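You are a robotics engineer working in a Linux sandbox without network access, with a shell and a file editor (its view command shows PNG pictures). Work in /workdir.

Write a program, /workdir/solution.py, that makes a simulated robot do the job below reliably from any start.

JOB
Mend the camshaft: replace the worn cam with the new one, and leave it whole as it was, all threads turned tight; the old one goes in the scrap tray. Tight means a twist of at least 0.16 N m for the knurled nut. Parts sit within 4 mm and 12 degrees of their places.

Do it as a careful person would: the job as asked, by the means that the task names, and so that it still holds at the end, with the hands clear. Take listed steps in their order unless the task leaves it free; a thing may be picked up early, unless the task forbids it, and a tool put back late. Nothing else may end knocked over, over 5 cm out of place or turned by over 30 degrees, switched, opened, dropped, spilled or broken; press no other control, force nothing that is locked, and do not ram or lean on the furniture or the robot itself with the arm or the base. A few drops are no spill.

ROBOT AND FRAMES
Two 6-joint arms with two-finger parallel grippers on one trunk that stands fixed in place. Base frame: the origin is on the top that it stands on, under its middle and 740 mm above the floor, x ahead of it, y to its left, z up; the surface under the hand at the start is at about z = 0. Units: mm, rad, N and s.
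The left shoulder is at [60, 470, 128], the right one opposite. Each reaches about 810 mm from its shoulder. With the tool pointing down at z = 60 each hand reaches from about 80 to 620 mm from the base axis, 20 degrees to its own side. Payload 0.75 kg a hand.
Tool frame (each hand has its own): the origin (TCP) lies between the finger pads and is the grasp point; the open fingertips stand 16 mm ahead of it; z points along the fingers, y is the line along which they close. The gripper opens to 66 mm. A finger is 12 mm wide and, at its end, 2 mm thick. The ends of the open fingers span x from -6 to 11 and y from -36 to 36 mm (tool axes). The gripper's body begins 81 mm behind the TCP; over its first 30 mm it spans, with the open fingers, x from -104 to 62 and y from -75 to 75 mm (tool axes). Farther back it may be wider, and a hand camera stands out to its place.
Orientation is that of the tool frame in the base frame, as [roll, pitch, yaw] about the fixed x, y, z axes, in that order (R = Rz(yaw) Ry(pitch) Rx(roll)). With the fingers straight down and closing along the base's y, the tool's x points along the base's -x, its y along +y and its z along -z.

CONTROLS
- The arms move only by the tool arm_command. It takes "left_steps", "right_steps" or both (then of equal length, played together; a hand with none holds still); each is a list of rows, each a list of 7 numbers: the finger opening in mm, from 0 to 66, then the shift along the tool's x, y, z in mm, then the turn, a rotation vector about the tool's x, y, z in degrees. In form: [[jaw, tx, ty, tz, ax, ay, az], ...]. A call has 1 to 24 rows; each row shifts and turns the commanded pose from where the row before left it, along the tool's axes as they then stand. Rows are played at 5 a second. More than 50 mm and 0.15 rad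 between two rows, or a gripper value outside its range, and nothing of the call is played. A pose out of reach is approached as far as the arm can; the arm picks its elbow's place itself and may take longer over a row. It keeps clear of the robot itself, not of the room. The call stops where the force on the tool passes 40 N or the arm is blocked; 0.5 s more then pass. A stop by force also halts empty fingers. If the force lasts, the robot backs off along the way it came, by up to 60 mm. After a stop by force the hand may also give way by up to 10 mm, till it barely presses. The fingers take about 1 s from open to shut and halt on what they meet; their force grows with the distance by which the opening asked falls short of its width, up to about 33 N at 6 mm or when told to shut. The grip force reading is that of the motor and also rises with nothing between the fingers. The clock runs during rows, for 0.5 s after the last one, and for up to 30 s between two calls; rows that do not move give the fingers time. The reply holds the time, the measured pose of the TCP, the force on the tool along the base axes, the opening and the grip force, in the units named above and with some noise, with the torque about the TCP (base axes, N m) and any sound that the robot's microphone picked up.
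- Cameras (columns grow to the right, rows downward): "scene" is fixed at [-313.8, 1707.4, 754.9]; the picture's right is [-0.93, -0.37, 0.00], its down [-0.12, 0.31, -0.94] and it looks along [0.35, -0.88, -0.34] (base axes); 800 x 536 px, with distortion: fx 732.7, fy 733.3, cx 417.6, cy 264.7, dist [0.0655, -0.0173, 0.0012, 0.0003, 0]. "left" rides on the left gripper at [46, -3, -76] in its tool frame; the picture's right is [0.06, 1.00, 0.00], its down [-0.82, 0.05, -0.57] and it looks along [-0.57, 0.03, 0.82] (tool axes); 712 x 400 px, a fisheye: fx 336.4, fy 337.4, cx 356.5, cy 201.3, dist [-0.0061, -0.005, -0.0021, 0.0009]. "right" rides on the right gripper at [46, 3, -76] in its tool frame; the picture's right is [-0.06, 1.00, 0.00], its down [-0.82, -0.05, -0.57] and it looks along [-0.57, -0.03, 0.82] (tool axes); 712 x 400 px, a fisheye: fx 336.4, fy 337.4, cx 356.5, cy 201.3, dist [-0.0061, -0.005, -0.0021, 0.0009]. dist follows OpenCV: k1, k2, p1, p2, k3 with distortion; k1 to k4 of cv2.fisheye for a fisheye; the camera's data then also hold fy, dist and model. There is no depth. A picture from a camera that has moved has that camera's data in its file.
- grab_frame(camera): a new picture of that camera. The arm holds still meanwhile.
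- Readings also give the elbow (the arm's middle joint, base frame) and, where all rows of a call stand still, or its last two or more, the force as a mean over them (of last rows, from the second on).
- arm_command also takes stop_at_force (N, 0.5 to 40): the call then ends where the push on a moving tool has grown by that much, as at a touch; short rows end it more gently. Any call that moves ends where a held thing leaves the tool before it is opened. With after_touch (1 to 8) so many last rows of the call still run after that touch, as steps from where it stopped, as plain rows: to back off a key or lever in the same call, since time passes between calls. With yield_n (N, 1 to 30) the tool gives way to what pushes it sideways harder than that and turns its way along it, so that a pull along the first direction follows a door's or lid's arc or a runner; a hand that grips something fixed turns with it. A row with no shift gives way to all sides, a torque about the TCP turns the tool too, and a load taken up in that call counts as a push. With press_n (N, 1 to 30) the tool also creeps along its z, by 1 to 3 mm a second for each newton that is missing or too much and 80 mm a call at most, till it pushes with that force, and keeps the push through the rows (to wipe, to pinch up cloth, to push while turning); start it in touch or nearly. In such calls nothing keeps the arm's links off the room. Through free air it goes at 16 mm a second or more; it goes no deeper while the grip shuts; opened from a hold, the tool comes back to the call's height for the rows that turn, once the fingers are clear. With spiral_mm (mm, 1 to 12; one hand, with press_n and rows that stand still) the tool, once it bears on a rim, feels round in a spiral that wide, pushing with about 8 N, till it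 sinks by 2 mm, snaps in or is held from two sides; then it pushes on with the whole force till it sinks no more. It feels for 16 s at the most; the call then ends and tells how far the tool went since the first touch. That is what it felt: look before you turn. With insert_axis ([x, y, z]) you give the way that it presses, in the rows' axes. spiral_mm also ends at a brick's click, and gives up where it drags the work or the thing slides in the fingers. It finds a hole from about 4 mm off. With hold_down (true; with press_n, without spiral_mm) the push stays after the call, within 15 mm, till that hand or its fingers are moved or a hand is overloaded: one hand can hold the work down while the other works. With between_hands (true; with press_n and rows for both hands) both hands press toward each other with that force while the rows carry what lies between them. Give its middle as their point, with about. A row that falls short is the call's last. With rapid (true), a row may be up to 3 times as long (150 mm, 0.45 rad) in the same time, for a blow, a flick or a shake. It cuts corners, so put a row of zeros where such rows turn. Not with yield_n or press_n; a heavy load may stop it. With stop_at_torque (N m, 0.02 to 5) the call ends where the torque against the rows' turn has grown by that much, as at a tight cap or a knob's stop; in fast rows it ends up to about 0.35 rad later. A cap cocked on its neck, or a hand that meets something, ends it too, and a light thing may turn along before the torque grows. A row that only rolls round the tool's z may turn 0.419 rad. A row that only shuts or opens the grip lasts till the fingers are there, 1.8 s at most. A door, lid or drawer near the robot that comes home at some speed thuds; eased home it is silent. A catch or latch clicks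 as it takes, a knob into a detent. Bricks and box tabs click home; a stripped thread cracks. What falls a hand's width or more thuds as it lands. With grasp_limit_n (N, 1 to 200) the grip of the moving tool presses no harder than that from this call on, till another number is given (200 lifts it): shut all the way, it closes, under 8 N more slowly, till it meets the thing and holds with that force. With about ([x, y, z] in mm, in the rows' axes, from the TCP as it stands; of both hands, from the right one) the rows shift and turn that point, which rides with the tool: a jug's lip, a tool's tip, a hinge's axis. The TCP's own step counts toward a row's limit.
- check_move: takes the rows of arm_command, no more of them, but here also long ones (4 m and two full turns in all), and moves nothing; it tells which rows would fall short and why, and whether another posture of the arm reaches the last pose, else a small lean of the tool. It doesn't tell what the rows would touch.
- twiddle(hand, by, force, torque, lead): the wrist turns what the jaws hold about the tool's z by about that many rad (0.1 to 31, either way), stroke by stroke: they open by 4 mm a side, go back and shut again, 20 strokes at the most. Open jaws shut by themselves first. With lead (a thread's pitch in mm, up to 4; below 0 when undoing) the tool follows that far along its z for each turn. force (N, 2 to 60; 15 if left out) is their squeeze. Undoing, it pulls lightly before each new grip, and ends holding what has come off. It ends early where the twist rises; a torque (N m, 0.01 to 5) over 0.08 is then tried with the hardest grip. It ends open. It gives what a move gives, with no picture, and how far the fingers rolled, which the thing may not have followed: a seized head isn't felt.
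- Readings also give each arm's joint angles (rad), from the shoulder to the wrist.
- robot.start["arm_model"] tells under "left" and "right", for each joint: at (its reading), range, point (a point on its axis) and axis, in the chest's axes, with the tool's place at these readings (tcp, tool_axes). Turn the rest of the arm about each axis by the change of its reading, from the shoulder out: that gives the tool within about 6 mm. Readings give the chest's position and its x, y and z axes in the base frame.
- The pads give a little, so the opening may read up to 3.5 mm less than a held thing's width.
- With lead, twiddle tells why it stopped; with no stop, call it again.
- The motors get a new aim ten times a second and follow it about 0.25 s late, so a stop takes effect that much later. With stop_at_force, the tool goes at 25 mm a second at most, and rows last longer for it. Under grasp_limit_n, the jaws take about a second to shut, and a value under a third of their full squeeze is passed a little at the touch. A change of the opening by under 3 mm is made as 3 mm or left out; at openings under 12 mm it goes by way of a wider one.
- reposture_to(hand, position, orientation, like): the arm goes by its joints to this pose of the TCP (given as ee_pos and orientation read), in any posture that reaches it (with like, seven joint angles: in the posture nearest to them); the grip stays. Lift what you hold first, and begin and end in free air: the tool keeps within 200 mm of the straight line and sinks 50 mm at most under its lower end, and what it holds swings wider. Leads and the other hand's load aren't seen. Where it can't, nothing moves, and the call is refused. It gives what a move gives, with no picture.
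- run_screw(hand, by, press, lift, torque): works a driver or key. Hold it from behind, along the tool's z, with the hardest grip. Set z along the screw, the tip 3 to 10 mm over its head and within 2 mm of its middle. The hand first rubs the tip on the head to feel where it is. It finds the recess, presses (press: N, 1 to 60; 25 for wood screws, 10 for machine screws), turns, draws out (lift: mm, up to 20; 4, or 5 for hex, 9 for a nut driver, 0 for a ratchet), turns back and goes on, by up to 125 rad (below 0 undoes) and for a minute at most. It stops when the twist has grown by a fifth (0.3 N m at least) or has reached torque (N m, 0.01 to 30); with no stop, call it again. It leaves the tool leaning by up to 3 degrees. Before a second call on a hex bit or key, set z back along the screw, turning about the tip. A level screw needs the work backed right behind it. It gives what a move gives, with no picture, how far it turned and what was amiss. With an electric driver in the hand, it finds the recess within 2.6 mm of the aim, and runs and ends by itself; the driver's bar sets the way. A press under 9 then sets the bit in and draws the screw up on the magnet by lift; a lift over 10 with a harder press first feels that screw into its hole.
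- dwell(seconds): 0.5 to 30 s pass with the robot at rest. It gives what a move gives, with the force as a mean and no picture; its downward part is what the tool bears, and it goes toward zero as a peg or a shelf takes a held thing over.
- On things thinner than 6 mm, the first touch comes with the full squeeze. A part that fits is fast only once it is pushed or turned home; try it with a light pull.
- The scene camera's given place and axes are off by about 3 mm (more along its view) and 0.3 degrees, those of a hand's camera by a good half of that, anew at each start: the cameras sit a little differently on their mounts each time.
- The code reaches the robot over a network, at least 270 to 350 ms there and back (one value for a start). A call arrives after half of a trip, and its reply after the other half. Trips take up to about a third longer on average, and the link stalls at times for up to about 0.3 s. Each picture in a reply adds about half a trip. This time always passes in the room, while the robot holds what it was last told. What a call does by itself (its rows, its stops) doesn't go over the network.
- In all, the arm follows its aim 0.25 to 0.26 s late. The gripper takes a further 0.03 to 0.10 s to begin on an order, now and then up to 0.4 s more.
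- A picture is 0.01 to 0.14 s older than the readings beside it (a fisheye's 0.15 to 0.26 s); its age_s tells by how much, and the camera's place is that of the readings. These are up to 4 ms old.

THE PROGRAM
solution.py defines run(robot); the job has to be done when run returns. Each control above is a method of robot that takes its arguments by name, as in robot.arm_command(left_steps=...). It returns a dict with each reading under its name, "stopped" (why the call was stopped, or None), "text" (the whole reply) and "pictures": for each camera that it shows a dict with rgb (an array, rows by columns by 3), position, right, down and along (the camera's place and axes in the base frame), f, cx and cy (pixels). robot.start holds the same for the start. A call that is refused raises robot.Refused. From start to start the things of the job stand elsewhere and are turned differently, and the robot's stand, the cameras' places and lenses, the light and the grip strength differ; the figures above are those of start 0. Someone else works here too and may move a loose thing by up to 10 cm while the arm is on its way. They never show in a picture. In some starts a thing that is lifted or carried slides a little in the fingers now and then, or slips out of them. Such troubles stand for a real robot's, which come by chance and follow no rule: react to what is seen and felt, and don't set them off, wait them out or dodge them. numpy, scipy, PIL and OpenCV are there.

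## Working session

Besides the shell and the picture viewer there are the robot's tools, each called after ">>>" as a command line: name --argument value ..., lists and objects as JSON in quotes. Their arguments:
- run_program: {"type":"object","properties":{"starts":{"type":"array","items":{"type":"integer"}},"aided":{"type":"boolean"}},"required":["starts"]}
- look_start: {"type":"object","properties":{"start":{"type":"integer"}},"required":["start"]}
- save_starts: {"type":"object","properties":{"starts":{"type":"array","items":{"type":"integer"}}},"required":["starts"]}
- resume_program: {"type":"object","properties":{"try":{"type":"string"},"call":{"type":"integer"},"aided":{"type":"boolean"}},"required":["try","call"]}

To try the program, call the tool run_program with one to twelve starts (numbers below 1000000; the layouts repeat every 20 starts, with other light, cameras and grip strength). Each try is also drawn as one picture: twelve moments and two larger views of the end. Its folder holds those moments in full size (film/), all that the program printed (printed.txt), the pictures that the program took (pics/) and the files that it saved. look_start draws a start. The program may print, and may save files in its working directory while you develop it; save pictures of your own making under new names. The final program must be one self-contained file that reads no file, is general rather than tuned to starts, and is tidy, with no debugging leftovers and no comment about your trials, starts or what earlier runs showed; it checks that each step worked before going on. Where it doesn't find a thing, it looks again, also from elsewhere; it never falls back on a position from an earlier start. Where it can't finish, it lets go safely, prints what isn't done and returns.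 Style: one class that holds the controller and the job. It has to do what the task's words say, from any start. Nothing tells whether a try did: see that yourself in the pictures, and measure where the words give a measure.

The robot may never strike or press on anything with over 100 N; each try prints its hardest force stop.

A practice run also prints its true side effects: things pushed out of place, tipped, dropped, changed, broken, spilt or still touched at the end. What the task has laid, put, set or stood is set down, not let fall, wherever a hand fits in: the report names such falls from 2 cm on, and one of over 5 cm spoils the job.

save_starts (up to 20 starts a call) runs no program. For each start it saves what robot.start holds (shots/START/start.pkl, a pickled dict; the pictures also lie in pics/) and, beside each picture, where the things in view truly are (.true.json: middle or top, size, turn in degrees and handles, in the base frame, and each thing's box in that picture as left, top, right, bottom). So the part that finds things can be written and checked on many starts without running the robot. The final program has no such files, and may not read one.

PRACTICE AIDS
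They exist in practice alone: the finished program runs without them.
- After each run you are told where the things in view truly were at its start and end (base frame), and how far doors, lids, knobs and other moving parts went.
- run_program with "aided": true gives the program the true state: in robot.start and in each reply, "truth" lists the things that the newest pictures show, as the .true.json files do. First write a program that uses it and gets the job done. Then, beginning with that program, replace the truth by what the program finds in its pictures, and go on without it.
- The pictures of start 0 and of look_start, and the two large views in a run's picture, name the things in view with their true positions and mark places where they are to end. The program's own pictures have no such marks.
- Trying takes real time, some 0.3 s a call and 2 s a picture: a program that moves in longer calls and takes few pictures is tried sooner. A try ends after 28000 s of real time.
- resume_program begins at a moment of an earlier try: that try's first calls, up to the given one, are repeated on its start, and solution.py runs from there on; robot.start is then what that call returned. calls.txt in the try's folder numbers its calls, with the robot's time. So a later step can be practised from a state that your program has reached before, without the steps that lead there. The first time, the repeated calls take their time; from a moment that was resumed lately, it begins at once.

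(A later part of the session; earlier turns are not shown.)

```bash
cd /workdir && cat p3_vision.py p4_shapes.py
```

```text
# ---------------------------------------------------------------- pictures

BLUR = 0.3


def ramp(value, none, full):
    return np.clip((value - none) / (full - none), 0, 1)


def table_colour(rgb):
    """The commonest tan of a picture: all other colours are judged against it, whatever the light."""
    pixels = cv2.blur(rgb, (5, 5))[::4, ::4].reshape(-1, 3)
    pixels = pixels[(pixels[:, 1] > 60) & (pixels.max(1) < 250)]
    tints = np.log((pixels[:, ::2] + 4) / (pixels[:, 1:2] + 4))
    counts, reds, blues = np.histogram2d(*tints.T, (40, 35), ((-0.1, 0.3), (-0.43, -0.08)))
    warm_enough = reds[:-1, None] - blues[None, :-1] > 0.1
    peak = np.unravel_index(np.argmax(ndimage.gaussian_filter(counts, 1.5) * warm_enough), counts.shape)
    tan = np.linalg.norm(tints - [reds[peak[0]], blues[peak[1]]], axis=1) < 0.05
    return np.median(pixels[tan], axis=0) if tan.any() else np.array([150.0, 142, 117])


def shades_of(tone):
    """For each colour that matters, how much each pixel looks like it (0 to 1)."""
    r, g, b = cv2.split(cv2.GaussianBlur(tone, (0, 0), 0.8))
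    red, warm, light = np.log(r / g), np.log(r / b), (r + g + b) / 3
    tan = ramp(abs(red), 0.12, 0.06) * ramp(warm, -0.17, -0.07) * ramp(warm, 0.28, 0.14)
    plain = ramp(warm, -0.07, -0.17) * ramp(warm, -0.75, -0.55) * ramp(abs(red + 0.08), 0.3, 0.18)
    dark = ramp(light, 0.55, 0.35) * ramp(abs(red), 0.5, 0.3) * ramp(warm, 0.5, 0.25)
    return dict(
        table=tan * ramp(light, 0.3, 0.45), grey=plain * ramp(light, 0.35, 0.55), white=plain * ramp(light, 0.95, 1.35),
        dark=dark, steel=np.maximum(plain, dark), light=3 * np.log(np.minimum(np.minimum(r, g), b)),
        red=ramp(red, 0.25, 0.5) * ramp(np.log(g / b), 0.4, 0.2), green=ramp(red, -0.25, -0.5) * ramp(np.log(g / b), -0.2, -0.05),
        golden=ramp(np.log(g / b), 0.12, 0.4) * ramp(red, -0.25, -0.1))


def project(view, points):
    """Pixels of points that are given in the camera's frame."""
    off = np.hypot(points[..., 0], points[..., 1]) + 1e-9
    angle = np.minimum(np.arctan2(off, points[..., 2]), 1.5)
    bent = angle * np.polyval([*view.dist[::-1], 1], angle * angle)
    return points[..., :2] * (bent / off)[..., None] * view.focus + view.centre


def sample(image, pixels, outside=0):
    grid = pixels.reshape(-1, pixels.shape[-2], 2).astype(np.float32)
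    values = [cv2.remap(image, grid[first:first + 30000], None, cv2.INTER_LINEAR, borderValue=(outside,) * 4)
              for first in range(0, len(grid), 30000)]
    return np.concatenate(values).reshape(pixels.shape[:-1] + image.shape[2:])


def cover(view, corners, margin=3):
    """Mark what a convex body, given by its corners in the camera's frame, hides."""
    mask = np.zeros(view.clear.shape, np.uint8)
    for low, high in zip(*[np.linspace(*corners, 7)[first:first + 6] for first in (0, 1)]):
        pixels = project(view, np.vstack([low, high, (low + np.roll(low, 1, 0)) / 2, (high + np.roll(high, 1, 0)) / 2]))
        cv2.fillConvexPoly(mask, cv2.convexHull(pixels.round().astype(np.int32)), 1)
    view.clear[cv2.dilate(mask, np.ones((2 * margin + 1,) * 2)) > 0] = 0


def unmasked(view):
    return Record(**{**vars(view), "clear": np.ones_like(view.clear)})


def make_view(picture, tool, width):
    """A picture made ready for the searches. `tool` is the tool's pose in the camera's frame."""
    rgb = picture["rgb"].astype(np.float32)
    tone = ((rgb + 8) / (table_colour(rgb) + 8)).astype(np.float32)
    view = Record(tone=tone, shades=shades_of(tone), focus=np.array([picture["f"], picture["fy"]]),
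                  centre=np.array([picture["cx"], picture["cy"]]), dist=np.array(picture["dist"]))
    rows, columns = np.indices(rgb.shape[:2])
    view.clear = (np.hypot(columns - view.centre[0], rows - view.centre[1]) < 1.03 * view.focus[0]).astype(np.float32)
    for side in (-1, 1):
        cover(view, carry(tool, (FINGER + [0, width / 2, 0]) * [1, side, 1]))
    return view


def support(view, patches, pose, trials):
    """How well the picture bears out a thing's coloured patches, for trial steps away from a pose (camera frame)."""
    turns = pose[:3, :3] @ Rotation.from_rotvec(trials[:, 3:]).as_matrix()
    shifts = carry(pose, trials[:, :3])
    total = np.zeros(len(trials))
    for points, shade, weight in patches:
        if len(points):
            pixels = project(view, points @ turns.transpose(0, 2, 1) + shifts[:, None])
            likeness = 0.3 + (view.shades[shade] - 0.3) * view.clear
            total += weight * sample(likeness, pixels, 0.3).mean(1)
    return total / sum(max(weight, 0) for _, _, weight in patches)


def shifts(extent, spacing, turns=(0.0,)):
    """Trial steps over a level square, each with these turns about the upright."""
    line = np.arange(-extent, extent + 0.01, spacing)
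    x, y, turn = (values.ravel() for values in np.meshgrid(line, line, turns))
    return np.c_[x, y, np.zeros((len(x), 3)), turn]


def guesses(view, world, thing, middle, extent, count=5):
    """The likeliest poses of a thing that stands level within `extent` of a pose, with their scores, the best first.

    `world` is the frame of that pose as seen from the camera.
    """
    round_patches, turned_patches = thing.patches(None)
    spacing = thing.radius / 6
    trials, found = shifts(extent, spacing), []
    scores = support(view, round_patches, world @ middle, trials) - 3e-4 * np.hypot(*trials[:, :2].T)
    for _ in range(count):
        step = trials[np.argmax(scores)]
        scores[np.hypot(*(trials - step)[:, :2].T) < thing.radius] = -np.inf
        place, near = stepped(middle, step), shifts(spacing, spacing / 2, thing.turns)
        fits = support(view, round_patches + turned_patches, world @ place, near)
        found.append((fits.max(), stepped(place, near[np.argmax(fits)])))
    return found


def home_in(view, patches, pose, spread):
    """The step from a pose at which the patches fit best, by rounds of trials drawn from its covariance."""
    draw, mean, scatter = np.random.default_rng(0), np.zeros(6), spread
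    stiffness = np.linalg.inv(spread)
    for _ in range(7):
        trials = draw.multivariate_normal(mean, scatter, 400, method="eigh")
        score = support(view, patches, pose, trials) - 0.004 * ((trials @ stiffness) * trials).sum(1)
        best = trials[np.argsort(-score)[:40]]
        mean, scatter = best.mean(0), 1.3 * np.cov(best.T) + 0.002 * spread
    return mean


def edge_offsets(view, pixels, normals, shade, reach):
    """How far along its outward normal each edge point is seen (nan: not at all).

    The shade is the one inside the edge; "any" takes every change of colour, and None means a thin dark line.
    """
    along = np.arange(-reach - 4, reach + 4.1, 0.5)
    lines = pixels[:, None] + normals[:, None] * along[:, None]
    beside = normals[:, None, ::-1] * [1, -1]
    tone = np.mean([sample(view.tone, lines + side * beside) for side in (-1, 0, 1)], axis=0)
    likeness = sample(view.shades.get(shade, view.shades["light"]), lines)
    inner, outer = np.roll(likeness, 5, 1), np.roll(likeness, -5, 1)
    if shade:
        slope = np.linalg.norm(ndimage.gaussian_filter1d(tone, 1.5, axis=1, order=1), axis=2)
        strength = slope if shade == "any" else slope * ramp(inner - outer, 0.1, 0.35)
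    else:
        dip = ndimage.gaussian_filter1d(tone.mean(2), 1.5, axis=1, order=2)
        strength = 2 * dip * ramp(np.minimum(inner, outer) - likeness, 0.05, 0.2)
    peak = np.argmax((strength * (1 - 0.5 * (along / (reach + 4)) ** 2))[:, 8:-8], axis=1) + 8
    rows = np.arange(len(peak))
    before, top, after = (strength[rows, peak + shift] for shift in (-1, 0, 1))
    offset = along[peak] + 0.25 * (before - after) / np.minimum(before - 2 * top + after, -1e-6)
    found = (top > 0.012) & (top >= np.maximum(before, after)) & (sample(view.clear, lines)[rows, peak] > 0.99)
    return np.where(found, offset, np.nan)


def fit_edges(view, outline, pose, spread, step=None, reaches=(7, 4, 3, 2)):
    """Fit a thing's edges to the picture.

    `outline(eye)` lists the edges that show from a place in the thing's frame. `pose` (camera frame) and its covariance
    `spread` tell what is known before. Blur shifts each kind of edge a little, and that is fitted along with the pose.
    """
    step = np.zeros(6) if step is None else step.copy()
    nudges = np.diag([0.1] * 3 + [1e-3] * 3)
    for reach in reaches:
        now = stepped(pose, step)
        edges = outline(invert(now)[:3, 3])
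        slopes, offsets = [np.zeros((0, 6 + len(edges)))], [np.zeros(0)]
        for (points, tangents, outward, shade), kind in zip(edges, np.eye(len(edges))):
            if not len(points):
                continue
            pixels = project(view, carry(now, points))
            normals = (project(view, carry(now, points + 0.1 * tangents)) - pixels)[:, ::-1] * [1, -1]
            normals *= np.sign(((project(view, carry(now, points + 0.1 * outward)) - pixels) * normals).sum(1))[:, None]
            normals /= np.linalg.norm(normals, axis=1)[:, None] + 1e-12
            shown = (sample(view.clear, pixels + 3 * normals) > 0.99) & (sample(view.clear, pixels - 3 * normals) > 0.99)
            moves = [((project(view, carry(stepped(pose, step + nudge), points)) - pixels) * normals).sum(1) / nudge.sum()
                     for nudge in nudges]
            slopes.append(np.c_[np.transpose(moves), np.tile(kind * bool(shade), (len(points), 1))][shown])
            offsets.append(edge_offsets(view, pixels, normals, shade, reach)[shown])
        slopes, offsets = np.vstack(slopes), np.concatenate(offsets)
        sought, found = len(offsets), np.isfinite(offsets)
        slopes, offsets, change = slopes[found], offsets[found], np.zeros(slopes.shape[1])
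        stiffness = np.eye(len(change)) / BLUR ** 2
        stiffness[:6, :6] = np.linalg.inv(spread)
        for scale in np.geomspace(reach, reach / 5, 8):
            weights = 1 / (1 + ((offsets - slopes @ change) / scale) ** 2) ** 2 / 0.6 ** 2
            knowledge = slopes.T @ (slopes * weights[:, None])
            change = np.linalg.solve(knowledge + stiffness, slopes.T @ (weights * offsets) - stiffness[:, :6] @ step)
        step += change[:6]
    knowledge = knowledge[:6, :6] - knowledge[:6, 6:] @ np.linalg.solve((knowledge + stiffness)[6:, 6:], knowledge[6:, :6])
    good = int((abs(offsets - slopes @ change) < 0.8).sum())
    return Record(pose=stepped(pose, step), step=step, knowledge=knowledge, good=good, share=good / max(sought, 1))


def fit_thing(view, thing, pose, spread, starts=()):
    """Fit a thing near a pose (camera frame): by its colours if the pose is rough, then by its edges.

    `starts` are further steps from which to try the edges.
    """
    rough = np.sqrt(np.trace(spread[:3, :3])) > 2
    step = home_in(view, sum(thing.patches(invert(pose)[:3, 3]), []), pose, spread) if rough else np.zeros(6)
    fit = max((fit_edges(view, thing.outline, pose, spread, start) for start in (step, *starts)), key=lambda fit: fit.good)
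    fit.sure = fit.share > 0.6 and fit.good > thing.least_edges
    return fit
# ---------------------------------------------------------------- what the things look like

UP = np.array([0.0, 0, 1])
# One finger from its tip back, y counted outward from the pad (tool frame).
FINGER = np.array([[[-1.6, 0, 16], [8.4, 0, 16], [8.4, 2, 16], [-1.6, 2, 16]],
                   [[-19, 0, -76], [28, 0, -76], [28, 55, -76], [-19, 55, -76]]], float)
# The housing's frame stands on the table under the shaft, with x toward the column of switches.
DIAL_RADIUS, DIAL_HEIGHT = 58.7, 50.5
FLANGE = ((-62.0, -85.7, 0), (86.0, 85.7, 5))
BODY = ((-62.0, -64, 5), (84, 64, 50))
SWITCHES = ((52.0, -16, 50), (79, 16, 158))
PLATE = ((80.0, -21.8, 50), (85.0, 21.8, 158))
STACK = ((-25.0, -25, 60), (25, 25, 172))
TRAY = ((-64.0, -54, 0), (64, 54, 35))
TRAY_FLOOR = 4.0
TRAY_WALLS = [((-65, -55, 0), (-59, 55, 35)), ((59, -55, 0), (65, 55, 35)),
              ((-65, -55, 0), (65, -49, 35)), ((-65, 49, 0), (65, 55, 35))]
# The robot's own post, in the base frame.
POST = [((-42, -42, 0), (42, 42, 50)), ((-32, -28, 0), (28, 28, 120)),
        ((-55, -16, 0), (6, 16, 200)), ((-130, -16, 0), (-20, 16, 420))]
HEX_TOP, NUT_SEAT, NUT_START, STUD_TOP, PITCH = 156.0, 156.0, 164.0, 171.4, 1.25


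def ring(radius, height, count=24):
    angles = np.linspace(0, 2 * np.pi, count, endpoint=False)
    return np.c_[radius * np.cos(angles), radius * np.sin(angles), np.full(count, float(height))]


def polygon(corners, height, spacing):
    """Points along the sides of a level polygon, and their outward directions. The corners go anticlockwise."""
    points, normals = [], []
    for first, second in zip(corners, np.roll(corners, -1, 0)):
        side = np.append(second - first, 0)
        count = max(int(np.linalg.norm(side) / spacing) - 1, 1)
        points += [np.append(first, height) + side * share for share in np.arange(1, count + 1) / (count + 1)]
        normals += [np.cross(side, UP) / np.linalg.norm(side)] * count
    return np.array(points), np.array(normals)


def rectangle(box, height, margin=0.0, spacing=8.0):
    (x0, y0, _), (x1, y1, _) = np.add(box, [[-margin], [margin]])
    return polygon(np.array([[x0, y0], [x1, y0], [x1, y1], [x0, y1]]), height, spacing)


def unhidden(eye, points, boxes, margin=1.5):
    """Which points can be seen from the eye past these boxes."""
    free = np.ones(len(points), bool)
    rays = eye - points + 1e-9
    for low, high in boxes:
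        first, second = (np.subtract(low, margin) - points) / rays, (np.add(high, margin) - points) / rays
        free &= np.maximum(first, second).min(1) < np.maximum(np.minimum(first, second).max(1), 0)
    return free


def edge(points, outward, shade, shown=slice(None), tangents=None):
    tangents = np.cross(UP, outward) if tangents is None else tangents
    return points[shown], tangents[shown], outward[shown], shade


def silhouette(eye, points, outward, bottom, top):
    """Lift the points of an upright body's footprint to the height at which the eye sees its outline."""
    facing = ((eye - points) * outward).sum(1) > 0
    return np.c_[points[:, :2], np.where(facing == (eye[2] > top), bottom, top)]


def housing_outline(eye):
    tall = [STACK, SWITCHES, PLATE]
    rim = ring(DIAL_RADIUS, DIAL_HEIGHT, 90)
    spokes = np.vstack([ring(radius, DIAL_HEIGHT, 6) for radius in np.arange(26, 37, 2)])
    across = np.cross(UP, spokes) / np.hypot(*spokes[:, :2].T)[:, None]
    flange, flange_out = rectangle(FLANGE, 0, spacing=6)
    flange = silhouette(eye, flange, flange_out, 0, FLANGE[1][2])
    plate, plate_out = rectangle(PLATE, PLATE[1][2], spacing=2)
    far = (((eye - plate) * plate_out).sum(1) < 0) & (plate_out[:, 0] > -0.5)
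    stud = ring(3.08, 171.4, 14)
    return [edge(rim, ring(1, 0, 90), "light", unhidden(eye, rim, tall)),
            edge(spokes, across, None, unhidden(eye, spokes, tall)),
            edge(flange, flange_out, "grey", unhidden(eye, flange, tall + [BODY]) & (flange_out[:, 1] != 0)),
            edge(plate, plate_out, "grey", far & unhidden(eye, plate, [STACK])),
            edge(stud, ring(1, 0, 14), "grey", np.full(14, np.hypot(*eye[:2]) < 0.7 * (eye[2] - 171)))]


def housing_patches(eye):
    """Coloured patches of the assembled unit: those that are round about the shaft, and the others."""
    tall = [STACK, SWITCHES, PLATE]
    around = np.vstack([rectangle(FLANGE, 0, margin, 22)[0] for margin in (7, 22)])
    column = np.vstack([rectangle(SWITCHES, height, -8, 6)[0] + [3, 0, 0] for height in (110, 158)])
    patches = [(np.vstack([ring(43, DIAL_HEIGHT, 16), ring(55, DIAL_HEIGHT)]), "white", 3, tall),
               (ring(63, DIAL_HEIGHT), "white", -1, tall), (ring(63, DIAL_HEIGHT), "grey", 1, tall),
               (np.vstack([ring(13, 173, 10), ring(20, 154, 12)]), "golden", 2, []),
               (rectangle(FLANGE, 5, -6, 22)[0], "grey", 2, tall), (around, "table", 2, tall + [BODY]),
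               (column, "dark", 1, [STACK])]
    patches = [(points if eye is None else points[unhidden(eye, points, boxes, 0)], shade, weight)
               for points, shade, weight, boxes in patches]
    return patches[:4], patches[4:]


def tray_patches(eye):
    inside, around = rectangle(TRAY, 18, -10, 14)[0], rectangle(TRAY, 18, 20, 14)[0]
    return ([(np.vstack([ring(20, 18, 6), ring(45, 18, 14)]), "steel", 2), (ring(105, 18), "table", 1)],
            [(inside, "steel", 2), (inside, "dark", 1), (around, "table", 2)])


def tray_outline(eye):
    rim, out = rectangle(TRAY, 0, spacing=4)
    off_the_corners = (TRAY[1][:2] - abs(rim[:, :2])).max(1) > 12
    return [edge(silhouette(eye, rim, out, 0, TRAY[1][2]), out, "steel", off_the_corners)]


def make_housing():
    return Record(name="camshaft unit", outline=housing_outline, patches=housing_patches, radius=DIAL_RADIUS,
                  turns=np.radians(np.arange(-60, 61, 6)), least_edges=45, place=np.eye(4),
                  boxes=[FLANGE, BODY, SWITCHES, PLATE, STACK])


def make_tray():
    return Record(name="scrap tray", outline=tray_outline, patches=tray_patches, radius=TRAY[1][0],
                  turns=np.radians(np.arange(-90, 90, 6)), least_edges=30, place=None, boxes=TRAY_WALLS)


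def make_part(name, shade, radius, height, seat, outline, turned_patches=(), neck=0.0):
    """A part of the stack. Its frame lies in the middle of its underside."""
    face = np.vstack([ring(radius - 2.5, height, 20), ring(11.5, height, 10)])

    def patches(eye):
        around = ring(radius + 8, height / 2)
        if eye is not None:
            around = silhouette(eye, ring(radius + 3, 0), ring(1, 0), neck, height)
        return [(face, shade, 2), (around[3:-2] if turned_patches else around, shade, -2)], list(turned_patches)

    grips = grips_at(np.radians(np.arange(0, 360, 30)), neck)
    return Record(name=name, radius=radius, height=height, seat=upright(0, 0, seat), place=None, lobed=False,
                  outline=outline, patches=patches, turns=(0.0,), least_edges=30, grips=grips, any_grips=grips,
                  boxes=[((-radius, -radius, 0), (radius, radius, height))])


def grips_at(turns, neck=0.0):
    """The tool's poses, in a part's frame, for holding it at these turns. Only the nut has to be on the wrist's axis."""
    height, ahead = (TIP + neck + 1.5, 0) if neck else (TIP + 3, 2)
    return np.array([pointing_down((0, 0, height), turn) @ rigid((-ahead, 0, 0)) for turn in turns])


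def make_nut():
    def outline(eye):
        return [edge(silhouette(eye, ring(16.75, 0, 72), ring(1, 0, 72), 3, 17), ring(1, 0, 72), "any")]

    return make_part("nut", "golden", 17, 17, NUT_SEAT, outline, neck=3)


def make_spacer(name, seat):
    """A spacer's sides mirror whatever is round it, so only the edges of its face count."""
    def outline(eye):
        return [edge(ring(15.65, 10, 60), ring(1, 0, 60), "any"), edge(ring(8.8, 10, 30), -ring(1, 0, 30), "any")]

    return make_part(name, "steel", 16, 10, seat, outline)


def make_cam(name, shade, seat, dial):
    """A cam whose lobe, along its x, belongs at this angle on the dial."""
    corners = ring(1, 0, 72)[:, :2] * np.interp(abs(wrap(np.arange(72) * np.pi / 36)), np.radians([20, 35]), [31, 23])[:, None]
    rim, out = polygon(corners, 0, 9)
    bore, bore_out = polygon(ring(8.5, 0, 6)[:, :2], 11, 1.5)
    arrow, arrow_out = polygon(np.array([[29, 0], [12.8, 6], [12.8, -6]]), 11, 1.7)

    def outline(eye):
        side_hidden = ((eye - rim) * out).sum(1) < 0
        return [edge(silhouette(eye, rim, out, 0, 11), out, shade, side_hidden | (np.linalg.norm(eye) > 230)),
                edge(bore, -bore_out, shade, ((eye - bore) * bore_out).sum(1) > 0), edge(arrow, -arrow_out, shade)]

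    lobe = np.array([[x, y, 11] for x in (23, 27) for y in (-9, -5.5, 5.5, 9)], float)
    mark = np.array([[15.5, -2.5, 11], [15.5, 2.5, 11], [19, 0, 11], [22, 0, 11]])
    cam = make_part(name, shade, 23, 11, seat, outline, [(lobe, shade, 1), (mark, shade, -1)])
    lobe_way = np.radians(180 + dial)
    cam.lobed, cam.turns, cam.seat = True, np.radians(np.arange(0, 360, 6)), upright(0, 0, seat, lobe_way)
    cam.boxes = [((-23, -23, 0), (31, 23, 11))]
    # A cam is held by its round flanks; on the shaft, the fingers also have to keep off the switches.
    cam.any_grips = grips_at(np.radians([0, 25, -25, 180, 155, -155]))
    cam.grips = grips_at(np.array([0, np.pi]) - wrap(2 * lobe_way) / 4)
    return cam


def finger_outline(eye):
    """The tips of the open fingers and the flanks next to them (tool frame)."""
    back, edges = np.linspace(2, 22, 11)[:, None], []
    far, near, outer = FINGER[0, :3] + [0, OPEN / 2, 0]
    for side in ([1, 1, 1], [1, -1, 1]):
        for points, outward in ((np.linspace(far, near, 10)[1:-1], [0, -1, 0]),
                                (far + back * [-0.18, 0, -1], [-1, -1, 0]), (outer + back * [0.17, 0.5, -1], [1, 0, 0])):
            edges.append(edge(points * side, np.tile(outward, (len(points), 1)) * side, "dark",
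                              tangents=np.gradient(points, axis=0) * side))
    return edges


def hand_points(width):
    """Points on the underside of a hand that is open this wide (tool frame)."""
    fingers = [(x * (1 + back / 45), side * (width / 2 + 3 + 0.55 * back), TIP - back)
               for back in (0, 12, 24, 36, 52, 70) for x in (-6, 11) for side in (-1, 1)]
    body = [(x, y, -72) for x in np.linspace(-106, 68, 8) for y in np.linspace(-77, 77, 7)]
    return np.array([(0, 0, TIP + 2)] + fingers + body)


def gap_to_box(points, box):
    return np.linalg.norm(np.maximum(np.maximum(box[0] - points, points - box[1]), 0), axis=-1)
```

```bash
cd /workdir && cat p5_ctrl.py p6_see.py
```

```text
# ---------------------------------------------------------------- the job

# Where a hand looks over the table from and where it waits: x, y (to the hand's own side) and z in the base frame.
LOOKOUTS = ((120, 330, 320), (260, 250, 320), (180, 120, 310), (380, 170, 310), (20, 200, 310))
REST = (260, 470, 330)
# The map of the table: the size of a cell, and how far it reaches from the shaft.
CELL, MAP_REACH = 5.0, 600.0
TALL = 270.0
# A part's underside is free of the shaft at this height.
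ABOVE_STUD = 190.0
# How far the wrist turns the nut with one grip.
STROKE = 5.6


class Stuck(Exception):
    """The job cannot go on."""


class Dropped(Exception):
    """A part has left the fingers."""


class CamshaftRepair:
    def __init__(self, robot):
        self.robot = robot
        self.left, self.right = self.describe("left", 1), self.describe("right", -1)
        self.take_in(robot.start)
        self.housing, self.tray = make_housing(), make_tray()
        self.nut = make_nut()
        self.upper_parts = [make_cam("yellow cam", "golden", 143, dial=60), make_spacer("upper spacer", 133),
                            make_cam("green cam", "green", 122.4, dial=300), make_spacer("lower spacer", 112.2)]
        self.worn, self.new = (make_cam(name, "red", 101.4, dial=120) for name in ("worn cam", "new cam"))
        self.post = Record(radius=42, boxes=POST, place=None)
        self.things = [self.housing, self.post, self.tray, self.nut, *self.upper_parts, self.worn, self.new]
        self.bare = self.room = self.busy = None

    # ------------------------------------------------------------ moving

    def describe(self, hand, side):
        start = self.robot.start
        model = start["arm_model"][hand]
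        chest = rigid(start["chest position"])
        limits = np.array(model["range"])
        real = limits[:, 1] > limits[:, 0]
        axes, points = np.array(model["axis"])[real], carry(chest, model["point"])[real]
        limits = limits[real] + [0.08, -0.08]
        limits[2, 0] = 0.4
        picture = start["pictures"][hand]
        camera = framed(picture["position"], [picture["right"], picture["down"], picture["along"]])
        return Record(
            hand=hand, side=side, real=real, limits=limits, rest=np.array(model["at"])[real], points=points,
            shoulder=points[1], axes=axes / np.linalg.norm(axes, axis=1)[:, None],
            tool=chest @ framed(model["tcp"], model["tool_axes"]), mount=invert(self.read_pose(start, hand)) @ camera,
            prior=np.zeros(len(SPREAD)), errors=np.zeros(len(SPREAD)), covariance=np.diag(SPREAD ** 2), sightings=[],
            sag=SAG.copy(), friction=FRICTION.copy(), aim=None, jaw=OPEN, load=None, grip=None)

    @staticmethod
    def read_pose(reply, hand):
        return rigid(reply[hand + "_ee_pos"], Rotation.from_euler("xyz", reply[hand + "_orientation"]).as_rotvec())

    def take_in(self, reply):
        self.reply = reply
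        for arm in (self.left, self.right):
            rough = np.array(reply[arm.hand + "_joint angles"])[arm.real]
            fine = inverse(arm, self.read_pose(reply, arm.hand), rough)
            arm.joints = rough if fine is None else fine
            arm.width = reply[arm.hand + "_width"]

    @staticmethod
    def where(arm):
        return tool_pose(arm, arm.joints)

    def anchor(self, arm):
        """Make the commanded pose, from which all rows count, a known one."""
        aim = forward(arm, arm.joints + arm.sag * burden(arm, arm.joints))
        like = np.zeros(len(arm.real))
        like[arm.real] = arm.joints
        self.take_in(self.robot.reposture_to(
            hand=arm.hand, position=aim[:3, 3].tolist(),
            orientation=Rotation.from_matrix(aim[:3, :3]).as_euler("xyz").tolist(), like=like.tolist()))
        arm.aim = aim

    def command(self, arm, steps, **options):
        """Play steps (shift and rotation vector in the tool's axes). Tells whether they ran to their end."""
        for first in range(0, len(steps), 24):
            batch = steps[first:first + 24]
            rows = [[float(arm.jaw), *map(float, step[:3]), *map(float, np.degrees(step[3:]))] for step in batch]
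            self.take_in(self.robot.arm_command(**{arm.hand + "_steps": rows}, **options))
            for step in batch:
                arm.aim = arm.aim @ rigid(step[:3], step[3:])
            cut_short = self.reply["stopped"] or any("out of reach" in key for key in self.reply)
            if cut_short:
                self.anchor(arm)
            if arm.load and arm.width < 2 * arm.load.radius - 8:
                arm.load.place, arm.load = levelled(self.where(arm) @ arm.grip), None
                raise Dropped
            if cut_short:
                return False
        return True

    def follow(self, arm, path, free=True):
        """Run through joint readings, aiming beyond each by the joints' sag and friction.

        What a hand misses by in free air corrects the figures for these.
        """
        steps, start, aim = [], arm.joints, arm.aim
        joints, slip = start, np.zeros(6)
        for after in path:
            slip = np.clip(slip + (after - joints) / REVERSAL, -1, 1)
            goal = forward(arm, after + (arm.sag + arm.friction * slip) * burden(arm, after))
            for parts in range(int(max(np.linalg.norm(between(aim, goal).reshape(2, 3), axis=1) / [48, 0.145])) + 1, 0, -1):
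                steps.append(between(aim, goal) / parts)
                aim = aim @ rigid(steps[-1][:3], steps[-1][3:])
            joints = after
        done = self.command(arm, steps)
        if done and free:
            miss = np.clip(joints - arm.joints, -0.015, 0.015) * (abs(joints - start) > 0.015)
            arm.sag += 0.15 * miss
            arm.friction = np.clip(arm.friction + 0.15 * miss * slip, FRICTION / 2, FRICTION * 2)
        return done

    def swing(self, arm, joints):
        """Go by the joints to these readings."""
        trace = [forward(arm, q) for q in np.linspace(arm.joints, joints, 7)]
        size = sum(np.linalg.norm(between(*pair).reshape(2, 3), axis=1) for pair in zip(trace, trace[1:]))
        return self.follow(arm, [arm.joints + part * (joints - arm.joints) for part in eased(max(size / [42, 0.135]))])

    def slide(self, arm, goal, speed=60.0, free=True):
        """Go along a straight line to a true pose nearby; the speed is in mm/s."""
        here = self.where(arm)
        way = between(here, goal)
        path = [arm.joints]
        for part in eased(max(np.linalg.norm(way.reshape(2, 3), axis=1) / [speed / 5, 0.1])):
            path.append(joints_for(arm, here @ rigid(way[:3] * part, way[3:] * part), path[-1] + arm.errors[ZEROS]))
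            if path[-1] is None:
                raise Stuck("a place is out of the arm's reach")
        return self.follow(arm, path[1:], free)

    def set_jaw(self, arm, opening):
        arm.jaw = min(opening, OPEN)
        self.command(arm, [np.zeros(6)])

    def clearance(self, poses, width=OPEN, but=None):
        """For each pose of a hand, how far it stays from everything that stands on the table."""
        poses = np.reshape(poses, (-1, 4, 4))
        points = hand_points(width) @ poses[:, :3, :3].transpose(0, 2, 1) + poses[:, None, :3, 3]
        room = ndimage.map_coordinates(self.room, np.moveaxis(points[..., :2] + MAP_REACH, -1, 0) / CELL, order=1)
        gaps = [np.hypot(room, np.maximum(points[..., 2] - TALL, 0))]
        for thing in self.things:
            if thing.place is not None and thing is not but:
                local = carry(invert(thing.place), points)
                gaps += [gap_to_box(local, box) for box in thing.boxes]
        return np.min(gaps, axis=(0, 2))

    def route(self, arm, goal):
        """The joint readings at both ends of a swing to above the goal, no higher than it takes to clear everything."""
        here, best = self.where(arm), (-np.inf, None)
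        for height in (0, 70, 120, 170, 215, 250, 300, 330):
            ends = [reaching(arm, raised(pose, max(height - pose[2, 3], 0))) for pose in (here, goal)]
            if height <= here[2, 3] + 5:
                ends[0] = arm.joints
            if ends[0] is None or ends[1] is None:
                break
            path = np.array([tool_pose(arm, joints) for joints in np.linspace(*ends, 25)])
            gap = min(self.clearance(path).min(), path[:, 2, 3].min() - TIP - 15)
            if gap > best[0] + 3:
                best = gap, ends
            if gap > 14:
                break
        if best[1] is None:
            raise Stuck("a place is out of the arm's reach")
        return best[1]

    def travel(self, arm, goal):
        """Take a hand to a pose in free air, with the other hand out of its way."""
        if self.busy not in (None, arm):
            self.retire(self.busy)
        self.busy = arm
        for _ in range(3):
            start, end = self.route(arm, goal)
            bottom = reaching(arm, goal)
            if ((start is arm.joints or self.slide(arm, tool_pose(arm, start), 150)) and self.swing(arm, end)
                    and (np.allclose(end, bottom) or self.slide(arm, tool_pose(arm, bottom), 150))):
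                return
        raise Stuck(f"something is in the way of the {arm.hand} arm")

    @staticmethod
    def station(arm, place, yaw):
        """The true pose of a hand at one of its lookouts or at rest."""
        return base_pose(arm) @ pointing_down(np.multiply(place, (1, arm.side, 1)), yaw * arm.side)

    def retire(self, arm):
        self.travel(arm, self.station(arm, REST, -0.5))
        self.busy = None
    # ------------------------------------------------------------ seeing

    def look(self, arm):
        picture = self.robot.grab_frame(camera=arm.hand)["pictures"][arm.hand]
        tool = invert(mount_pose(arm, arm.errors))
        view = make_view(picture, tool, arm.width)
        given = framed(picture["position"], [picture["right"], picture["down"], picture["along"]])
        joints = inverse(arm, given @ invert(arm.mount), arm.joints)
        view.arm, view.joints = arm, arm.joints if joints is None else joints
        if arm.load:
            self.sight_load(view)
            reach = arm.load.boxes[0][1][0] + 1
            cover(view, carry(tool @ arm.grip, [ring(reach, 0), ring(reach, arm.load.height)]))
        return view

    @staticmethod
    def world_in(view):
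        return invert(camera_pose(view.arm, view.joints))

    @staticmethod
    def sight_fingers(view):
        """Learn from the open fingers how the camera sits on the hand."""
        def predict(errors):
            return invert(mount_pose(view.arm, errors))

        fit = fit_edges(unmasked(view), finger_outline, *expect(view.arm, predict), reaches=(14, 8, 4, 2))
        if fit.share > 0.7:
            calibrate(view.arm, predict, fit)

    def sight_housing(self, view):
        """Learn from the housing where the hand truly is. Tells whether it was seen."""
        arm, joints = view.arm, view.joints

        def predict(errors):
            return invert(camera_pose(arm, joints, errors))

        fit = fit_thing(view, self.housing, *expect(arm, predict))
        if fit.sure:
            calibrate(arm, predict, fit)
        return fit.sure

    def discover_housing(self, view):
        """Search a view for the housing, with nothing known of its place."""
        arm = view.arm
        base = self.world_in(view) @ base_pose(arm)
        for _, guess in guesses(view, base, self.housing, upright(280, 0), 280):
            assume_housing(arm, *guess[:2, 3], heading(guess))
            if self.sight_housing(view):
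                return True
        return False

    def sight_load(self, view):
        """Learn how the held part sits in the fingers."""
        arm = view.arm
        mount = mount_pose(arm, arm.errors)
        axes = np.kron(np.eye(2), arm.grip[:3, :3])
        spread = axes.T @ np.diag([3, 1.5, 2.5, 0.01, 0.04, 0.1]) ** 2 @ axes
        starts = [axes[0] * shift for shift in (0, -3, 3, -6, 6)]
        fit = fit_thing(unmasked(view), arm.load, invert(mount) @ arm.grip, spread, starts)
        view.shows_load = fit.share > 0.45
        if view.shows_load:
            arm.grip = mount @ fit.pose

    def sight(self, view, thing, near, extent):
        """Search a view for a loose thing within so far of a place, and note where it is. Tells whether it was seen."""
        world, fits = self.world_in(view), []
        others = [other for other in self.things
                  if other is not thing and other.place is not None and (other.radius > 30) == (thing.radius > 30)]
        likely = [guess for score, guess in guesses(view, world, thing, levelled(near), extent) if score > 0.35]
        for guess in likely + [levelled(near)]:
            fit = fit_thing(view, thing, world @ guess, np.diag([4, 4, 3, 0.01, 0.01, 0.15]) ** 2, [np.zeros(6)])
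            fit.place = levelled(invert(world) @ fit.pose)
            if fit.sure and all(np.linalg.norm((fit.place - other.place)[:3, 3]) > 0.8 * (thing.radius + other.radius)
                                for other in others):
                fits.append(fit)
        if fits:
            thing.place = max(fits, key=lambda fit: fit.good).place
        return bool(fits)

    def sight_anywhere(self, view, thing):
        return self.sight(view, thing, base_pose(view.arm) @ upright(220, 0), 420)

    @staticmethod
    def viewpoint(place, yaw, back, height):
        """A pose from which the hand's camera looks down on a place."""
        return pointing_down((*place[:2, 3], height), yaw) @ rigid((back, 0, 0))

    def survey(self, arm):
        """Find the housing with this hand and look at it from several sides. Gives the views that were taken."""
        views, found = [], False
        for count, lookout in enumerate(LOOKOUTS):
            if found and count > 2:
                break
            self.swing(arm, reaching(arm, self.station(arm, lookout, -np.pi / 2)))
            if not views:
                self.sight_fingers(self.look(arm))
            views.append(self.look(arm))
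            found = found or self.discover_housing(views[-1]) and views[-1]
        if not found:
            raise Stuck("the camshaft unit was not found")
        for view in views:
            if view is not found:
                self.sight_housing(view)
        for turn, back in ((0, 40), (1.5, 40), (-1.5, 40)) if arm is self.left else ((0.5, 150), (-0.5, 150)):
            joints = reaching(arm, self.viewpoint(np.eye(4), bearing(arm, np.zeros(3)) + turn, back, 290))
            if joints is not None and self.swing(arm, joints):
                views.append(self.look(arm))
                self.sight_housing(views[-1])
        return views

    def map_table(self, views):
        """Note how far each spot lies from anything but bare table, and from anything large, which may be tall."""
        line = np.arange(-MAP_REACH, MAP_REACH + 1, CELL)
        cells = np.stack([*np.meshgrid(line, line, indexing="ij"), np.zeros((len(line),) * 2)], -1)
        bare = np.zeros(cells.shape[:2], bool)
        for view in views:
            world = self.world_in(view)
            steep = np.linalg.norm(cells - invert(world)[:3, 3], axis=2) < 2.2 * invert(world)[2, 3]
            bare |= steep & (sample(view.shades["table"] * view.clear, project(view, carry(world, cells))) > 0.6)
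        bare = ndimage.binary_closing(ndimage.binary_opening(bare))
        unknown = ~bare
        self.post.place = base_pose(self.left)
        for thing, box in ((self.housing, FLANGE), (self.post, POST[0]), (self.tray, TRAY), (self.new, self.new.boxes[0])):
            unknown &= gap_to_box(carry(invert(thing.place), cells), box) > 15
        self.bare = ndimage.distance_transform_edt(bare) * CELL
        self.room = np.maximum(ndimage.distance_transform_edt(ndimage.distance_transform_edt(unknown) < 7) - 7, 0) * CELL

    def get_bearings(self):
        views = []
        for arm in (self.right, self.left):
            self.anchor(arm)
            self.swing(arm, reaching(arm, self.station(arm, REST, -0.5)))
        views += self.survey(self.right)
        self.swing(self.right, reaching(self.right, self.station(self.right, REST, -0.5)))
        views += self.survey(self.left)
        self.busy = self.left
        for thing in (self.tray, self.new):
            if not any(self.sight_anywhere(view, thing) for view in views):
                raise Stuck(f"the {thing.name} was not found")
        self.map_table(views)
```

```bash
cd /workdir && cat p7_hand.py
```

```text
    # ------------------------------------------------------------ loose parts

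    def search(self, thing):
        """Look for a loose thing round its last place, then all over the table."""
        last = upright(*thing.place[:2, 3])
        arms = sorted((self.left, self.right), key=lambda arm: np.linalg.norm(outward(arm, last[:3, 3])))
        nearby = [(arms[0], self.viewpoint(last, bearing(arms[0], last[:3, 3]) + turn, 70, 250)) for turn in (0, 2, -2)]
        lookouts = [(arm, self.station(arm, lookout, -np.pi / 2)) for arm in arms for lookout in LOOKOUTS]
        for arm, pose in nearby + lookouts:
            if reaching(arm, pose) is not None and self.clearance(pose)[0] > 10:
                self.travel(arm, pose)
                view = self.look(arm)
                if self.sight(view, thing, last, 140) or self.sight_anywhere(view, thing):
                    return
        raise Stuck(f"the {thing.name} cannot be found")

    def best_grip(self, arm, part, grips):
        """The grip that leaves the hand the most room where the part lies, or None if none can be had."""
        poses = part.place @ grips
        gaps = self.clearance(poses, but=part)
        for index in np.argsort(wrist_turn(arm, poses) - np.minimum(gaps, 25)):
            if gaps[index] > 5 and can_work_at(arm, poses[index]):
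                return grips[index]
        return None

    def choose_spot(self, arm, taker=None, grip=None):
        """A free place for the held part; if a taker is named, one where that hand can get it by this grip."""
        part, uses = arm.load, [(arm, invert(arm.grip))] + ([(taker, grip)] if taker else [])
        spots = np.argwhere(self.bare[::3, ::3] > 45) * 3 * CELL - MAP_REACH
        for hand, _ in uses:
            spots = spots[abs(np.linalg.norm(outward(hand, spots), axis=1) - 390) < 185]
        for thing in self.things:
            if thing.place is not None:
                spots = spots[np.linalg.norm(spots - thing.place[:2, 3], axis=1) > thing.radius + 60]
        remote = np.linalg.norm(spots + 0.4 * outward(self.left, np.zeros(3)), axis=1)
        nearest = np.argsort(remote)[:300]
        places = np.array([upright(*spot, 0, yaw) for spot in spots[nearest] for yaw in np.radians(np.arange(0, 360, 30))])
        if len(places):
            gaps = np.min([self.clearance(places @ grip) for _, grip in uses], axis=0)
            cost = 0.05 * remote[nearest].repeat(12) + sum(wrist_turn(hand, places @ grip) for hand, grip in uses)
            for index in np.argsort(cost - np.minimum(gaps, 30)):
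                if gaps[index] > 8 and all(can_work_at(hand, places[index] @ grip) for hand, grip in uses):
                    return places[index]
        raise Stuck(f"there is no free place for the {part.name}")

    def grasp(self, arm, part, grip):
        """Shut the fingers on a part. If what they find is not as wide as that part, they open again."""
        self.set_jaw(arm, 0)
        if abs(arm.width - (2 * part.radius - 1.6)) > 3:
            self.set_jaw(arm, OPEN)
            return False
        arm.load, arm.grip, part.place = part, invert(grip if part.lobed else part.grips[0]), None
        return True

    def release(self, arm):
        part, arm.load = arm.load, None
        part.place = levelled(self.where(arm) @ arm.grip)
        self.set_jaw(arm, 2 * part.radius + 12)

    def move_load(self, arm, place, height, speed=60.0, free=True):
        """Take the held part straight to a height over a place. Gives by how much it has stayed above that."""
        self.slide(arm, raised(place, height - place[2, 3]) @ invert(arm.grip), speed, free)
        return (self.where(arm) @ arm.grip)[2, 3] - height

    def pick(self, arm, part, grip):
        """Pick a part up if it still lies where it was seen last. Tells whether the hand has it."""
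        arm.jaw, planned = OPEN, part.place @ grip
        self.travel(arm, raised(planned, 80) @ rigid((20, 0, 0)))
        if not self.sight(self.look(arm), part, part.place, 30):
            self.search(part)
            return False
        goal = part.place @ grip
        if (np.linalg.norm(between(planned, goal).reshape(2, 3), axis=1) > [10, 0.2]).any():
            return False
        self.slide(arm, raised(goal, part.height + 8), 120)
        self.slide(arm, goal, 50)
        held = self.where(arm)[2, 3] < goal[2, 3] + 5 and self.grasp(arm, part, grip)
        self.slide(arm, raised(goal, 40))
        return held

    def lay(self, arm, place):
        """Lower the held part onto a place and let go. If it meets something on the way, it is lifted again."""
        self.move_load(arm, place, place[2, 3] + 14, 120)
        rests = self.move_load(arm, place, place[2, 3] - 3, 40, False) < 8
        if rests:
            self.release(arm)
        self.slide(arm, raised(self.where(arm), 45), 100)
        return rests

    def set_down(self, arm, taker=None, grip=None):
        """Put the held part on a free spot of the table."""
        for _ in range(5):
            place = self.choose_spot(arm, taker, grip)
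            self.travel(arm, raised(place, 100) @ invert(arm.grip))
            view = self.look(arm)
            pixels = project(view, carry(self.world_in(view) @ place, np.vstack([ring(r, 0) for r in (8, 20, 32, 40)])))
            covered = sample(((view.shades["table"] < 0.3) * view.clear).astype(np.float32), pixels).mean()
            if covered < 0.1 and self.lay(arm, place):
                return
            row, column = ((place[:2, 3] + MAP_REACH) / CELL).astype(int)
            self.bare[max(row - 10, 0):row + 11, max(column - 10, 0):column + 11] = 0
        raise Stuck(f"the {arm.load.name} could not be set down")

    def fetch(self, arm, part, grips):
        """Get a loose part into a hand by one of these grips. If it lies badly for that, it is shifted first."""
        for _ in range(8):
            options = [(arm, self.best_grip(arm, part, grips))]
            options += [(hand, self.best_grip(hand, part, part.any_grips)) for hand in (self.left, self.right)]
            for count, (hand, grip) in enumerate(options):
                if grip is not None:
                    break
            else:
                raise Stuck(f"neither hand can get at the {part.name}")
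            if self.pick(hand, part, grip):
                if count == 0:
                    return
                self.set_down(hand, arm, grips[0])
        raise Stuck(f"the {part.name} could not be picked up")

    def put_in_tray(self, arm):
        for _ in range(4):
            places = np.array([upright(*self.tray.place[:2, 3], TRAY_FLOOR, yaw) for yaw in np.radians(np.arange(0, 360, 10))])
            poses = places @ invert(arm.grip)
            order = np.argsort(wrist_turn(arm, poses) - self.clearance(poses, 2 * arm.load.radius + 12))
            index = next((index for index in order if can_work_at(arm, poses[index])), None)
            if index is None:
                raise Stuck("the scrap tray is out of reach")
            before = self.tray.place
            self.travel(arm, raised(poses[index], 150) @ rigid((35, 0, 0)))
            if not self.sight(self.look(arm), self.tray, before, 40):
                self.search(self.tray)
            elif (np.linalg.norm(between(before, self.tray.place).reshape(2, 3), axis=1) < [15, 0.2]).all():
                place = upright(*self.tray.place[:2, 3], TRAY_FLOOR, heading(places[index]))
                self.move_load(arm, place, 60, 150)
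                if self.lay(arm, place):
                    return
        raise Stuck("the worn cam could not be put in the scrap tray")

    # ------------------------------------------------------------ the shaft

    def reach_down_shaft(self, part):
        """Bring the open fingers round the topmost part. Gives the grip."""
        arm = self.left
        grip = min(part.grips, key=lambda grip: (part.seat @ grip)[0, 0])
        arm.jaw, above = OPEN, raised(part.seat @ grip, ABOVE_STUD - part.seat[2, 3])
        self.travel(arm, raised(above, 10) @ rigid((25, 0, 0)))
        self.sight_housing(self.look(arm))
        self.slide(arm, above)
        self.slide(arm, raised(part.seat @ grip, 12), 100)
        self.slide(arm, part.seat @ grip, 40)
        return grip

    def take_off(self, part):
        arm = self.left
        if not self.grasp(arm, part, self.reach_down_shaft(part)):
            raise Stuck(f"the {part.name} could not be gripped on the shaft")
        if self.move_load(arm, part.seat, ABOVE_STUD, 50, False) < -10:
            raise Stuck(f"the {part.name} does not come off the shaft")

    def put_on(self, part):
        arm, seat = self.left, part.seat[2, 3]
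        for _ in range(4):
            self.travel(arm, raised(part.seat, ABOVE_STUD - seat) @ invert(arm.grip))
            self.sight_housing(self.look(arm))
            self.move_load(arm, part.seat, STUD_TOP + 5)
            if (self.move_load(arm, part.seat, HEX_TOP + 5, 40) < 6 and self.move_load(arm, part.seat, HEX_TOP - 10, 30, False) < 6
                    and self.move_load(arm, part.seat, seat - 3, 40, False) < 7):
                self.release(arm)
                self.slide(arm, raised(self.where(arm), ABOVE_STUD - seat), 100)
                part.place = None
                return
            self.move_load(arm, part.seat, ABOVE_STUD, 50, False)
        raise Stuck(f"the {part.name} does not go onto the shaft")

    def roll(self, arm, reading, pace=0.41, **options):
        """Turn the wrist alone to this reading, by so much a row."""
        angle = reading - arm.joints[5]
        rows = max(int(np.ceil(abs(angle) / pace)), 1)
        return self.command(arm, [np.array([0, 0, 0, 0, 0, -angle / rows])] * rows, **options)

    def centre_on_nut(self, arm, height):
        here = self.where(arm)
        goal = upright(0, 0, height, heading(here) + np.pi) @ self.nut.grips[0]
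        miss = between(here, goal)
        if np.hypot(*miss[:2]) > 1 or abs(miss[2]) > 1.5:
            self.slide(arm, goal, 20)

    def undo_nut(self):
        arm, nut, height = self.left, self.nut, NUT_SEAT
        self.reach_down_shaft(nut)
        for _ in range(14):
            arm.jaw = 2 * nut.radius + 12
            self.roll(arm, -STROKE / 2)
            self.centre_on_nut(arm, height)
            if not self.grasp(arm, nut, None):
                raise Stuck("the nut could not be gripped")
            self.roll(arm, STROKE / 2)
            height = min(height + PITCH * STROKE / (2 * np.pi), NUT_START + 0.5)
            if height > NUT_START:
                here = self.where(arm)
                self.slide(arm, raised(here, 9), 30, False)
                if self.where(arm)[2, 3] > here[2, 3] + 5:
                    self.slide(arm, raised(here, ABOVE_STUD - NUT_START))
                    return
                self.slide(arm, here, 30, False)
            self.release(arm)
        raise Stuck("the nut does not come off")
```

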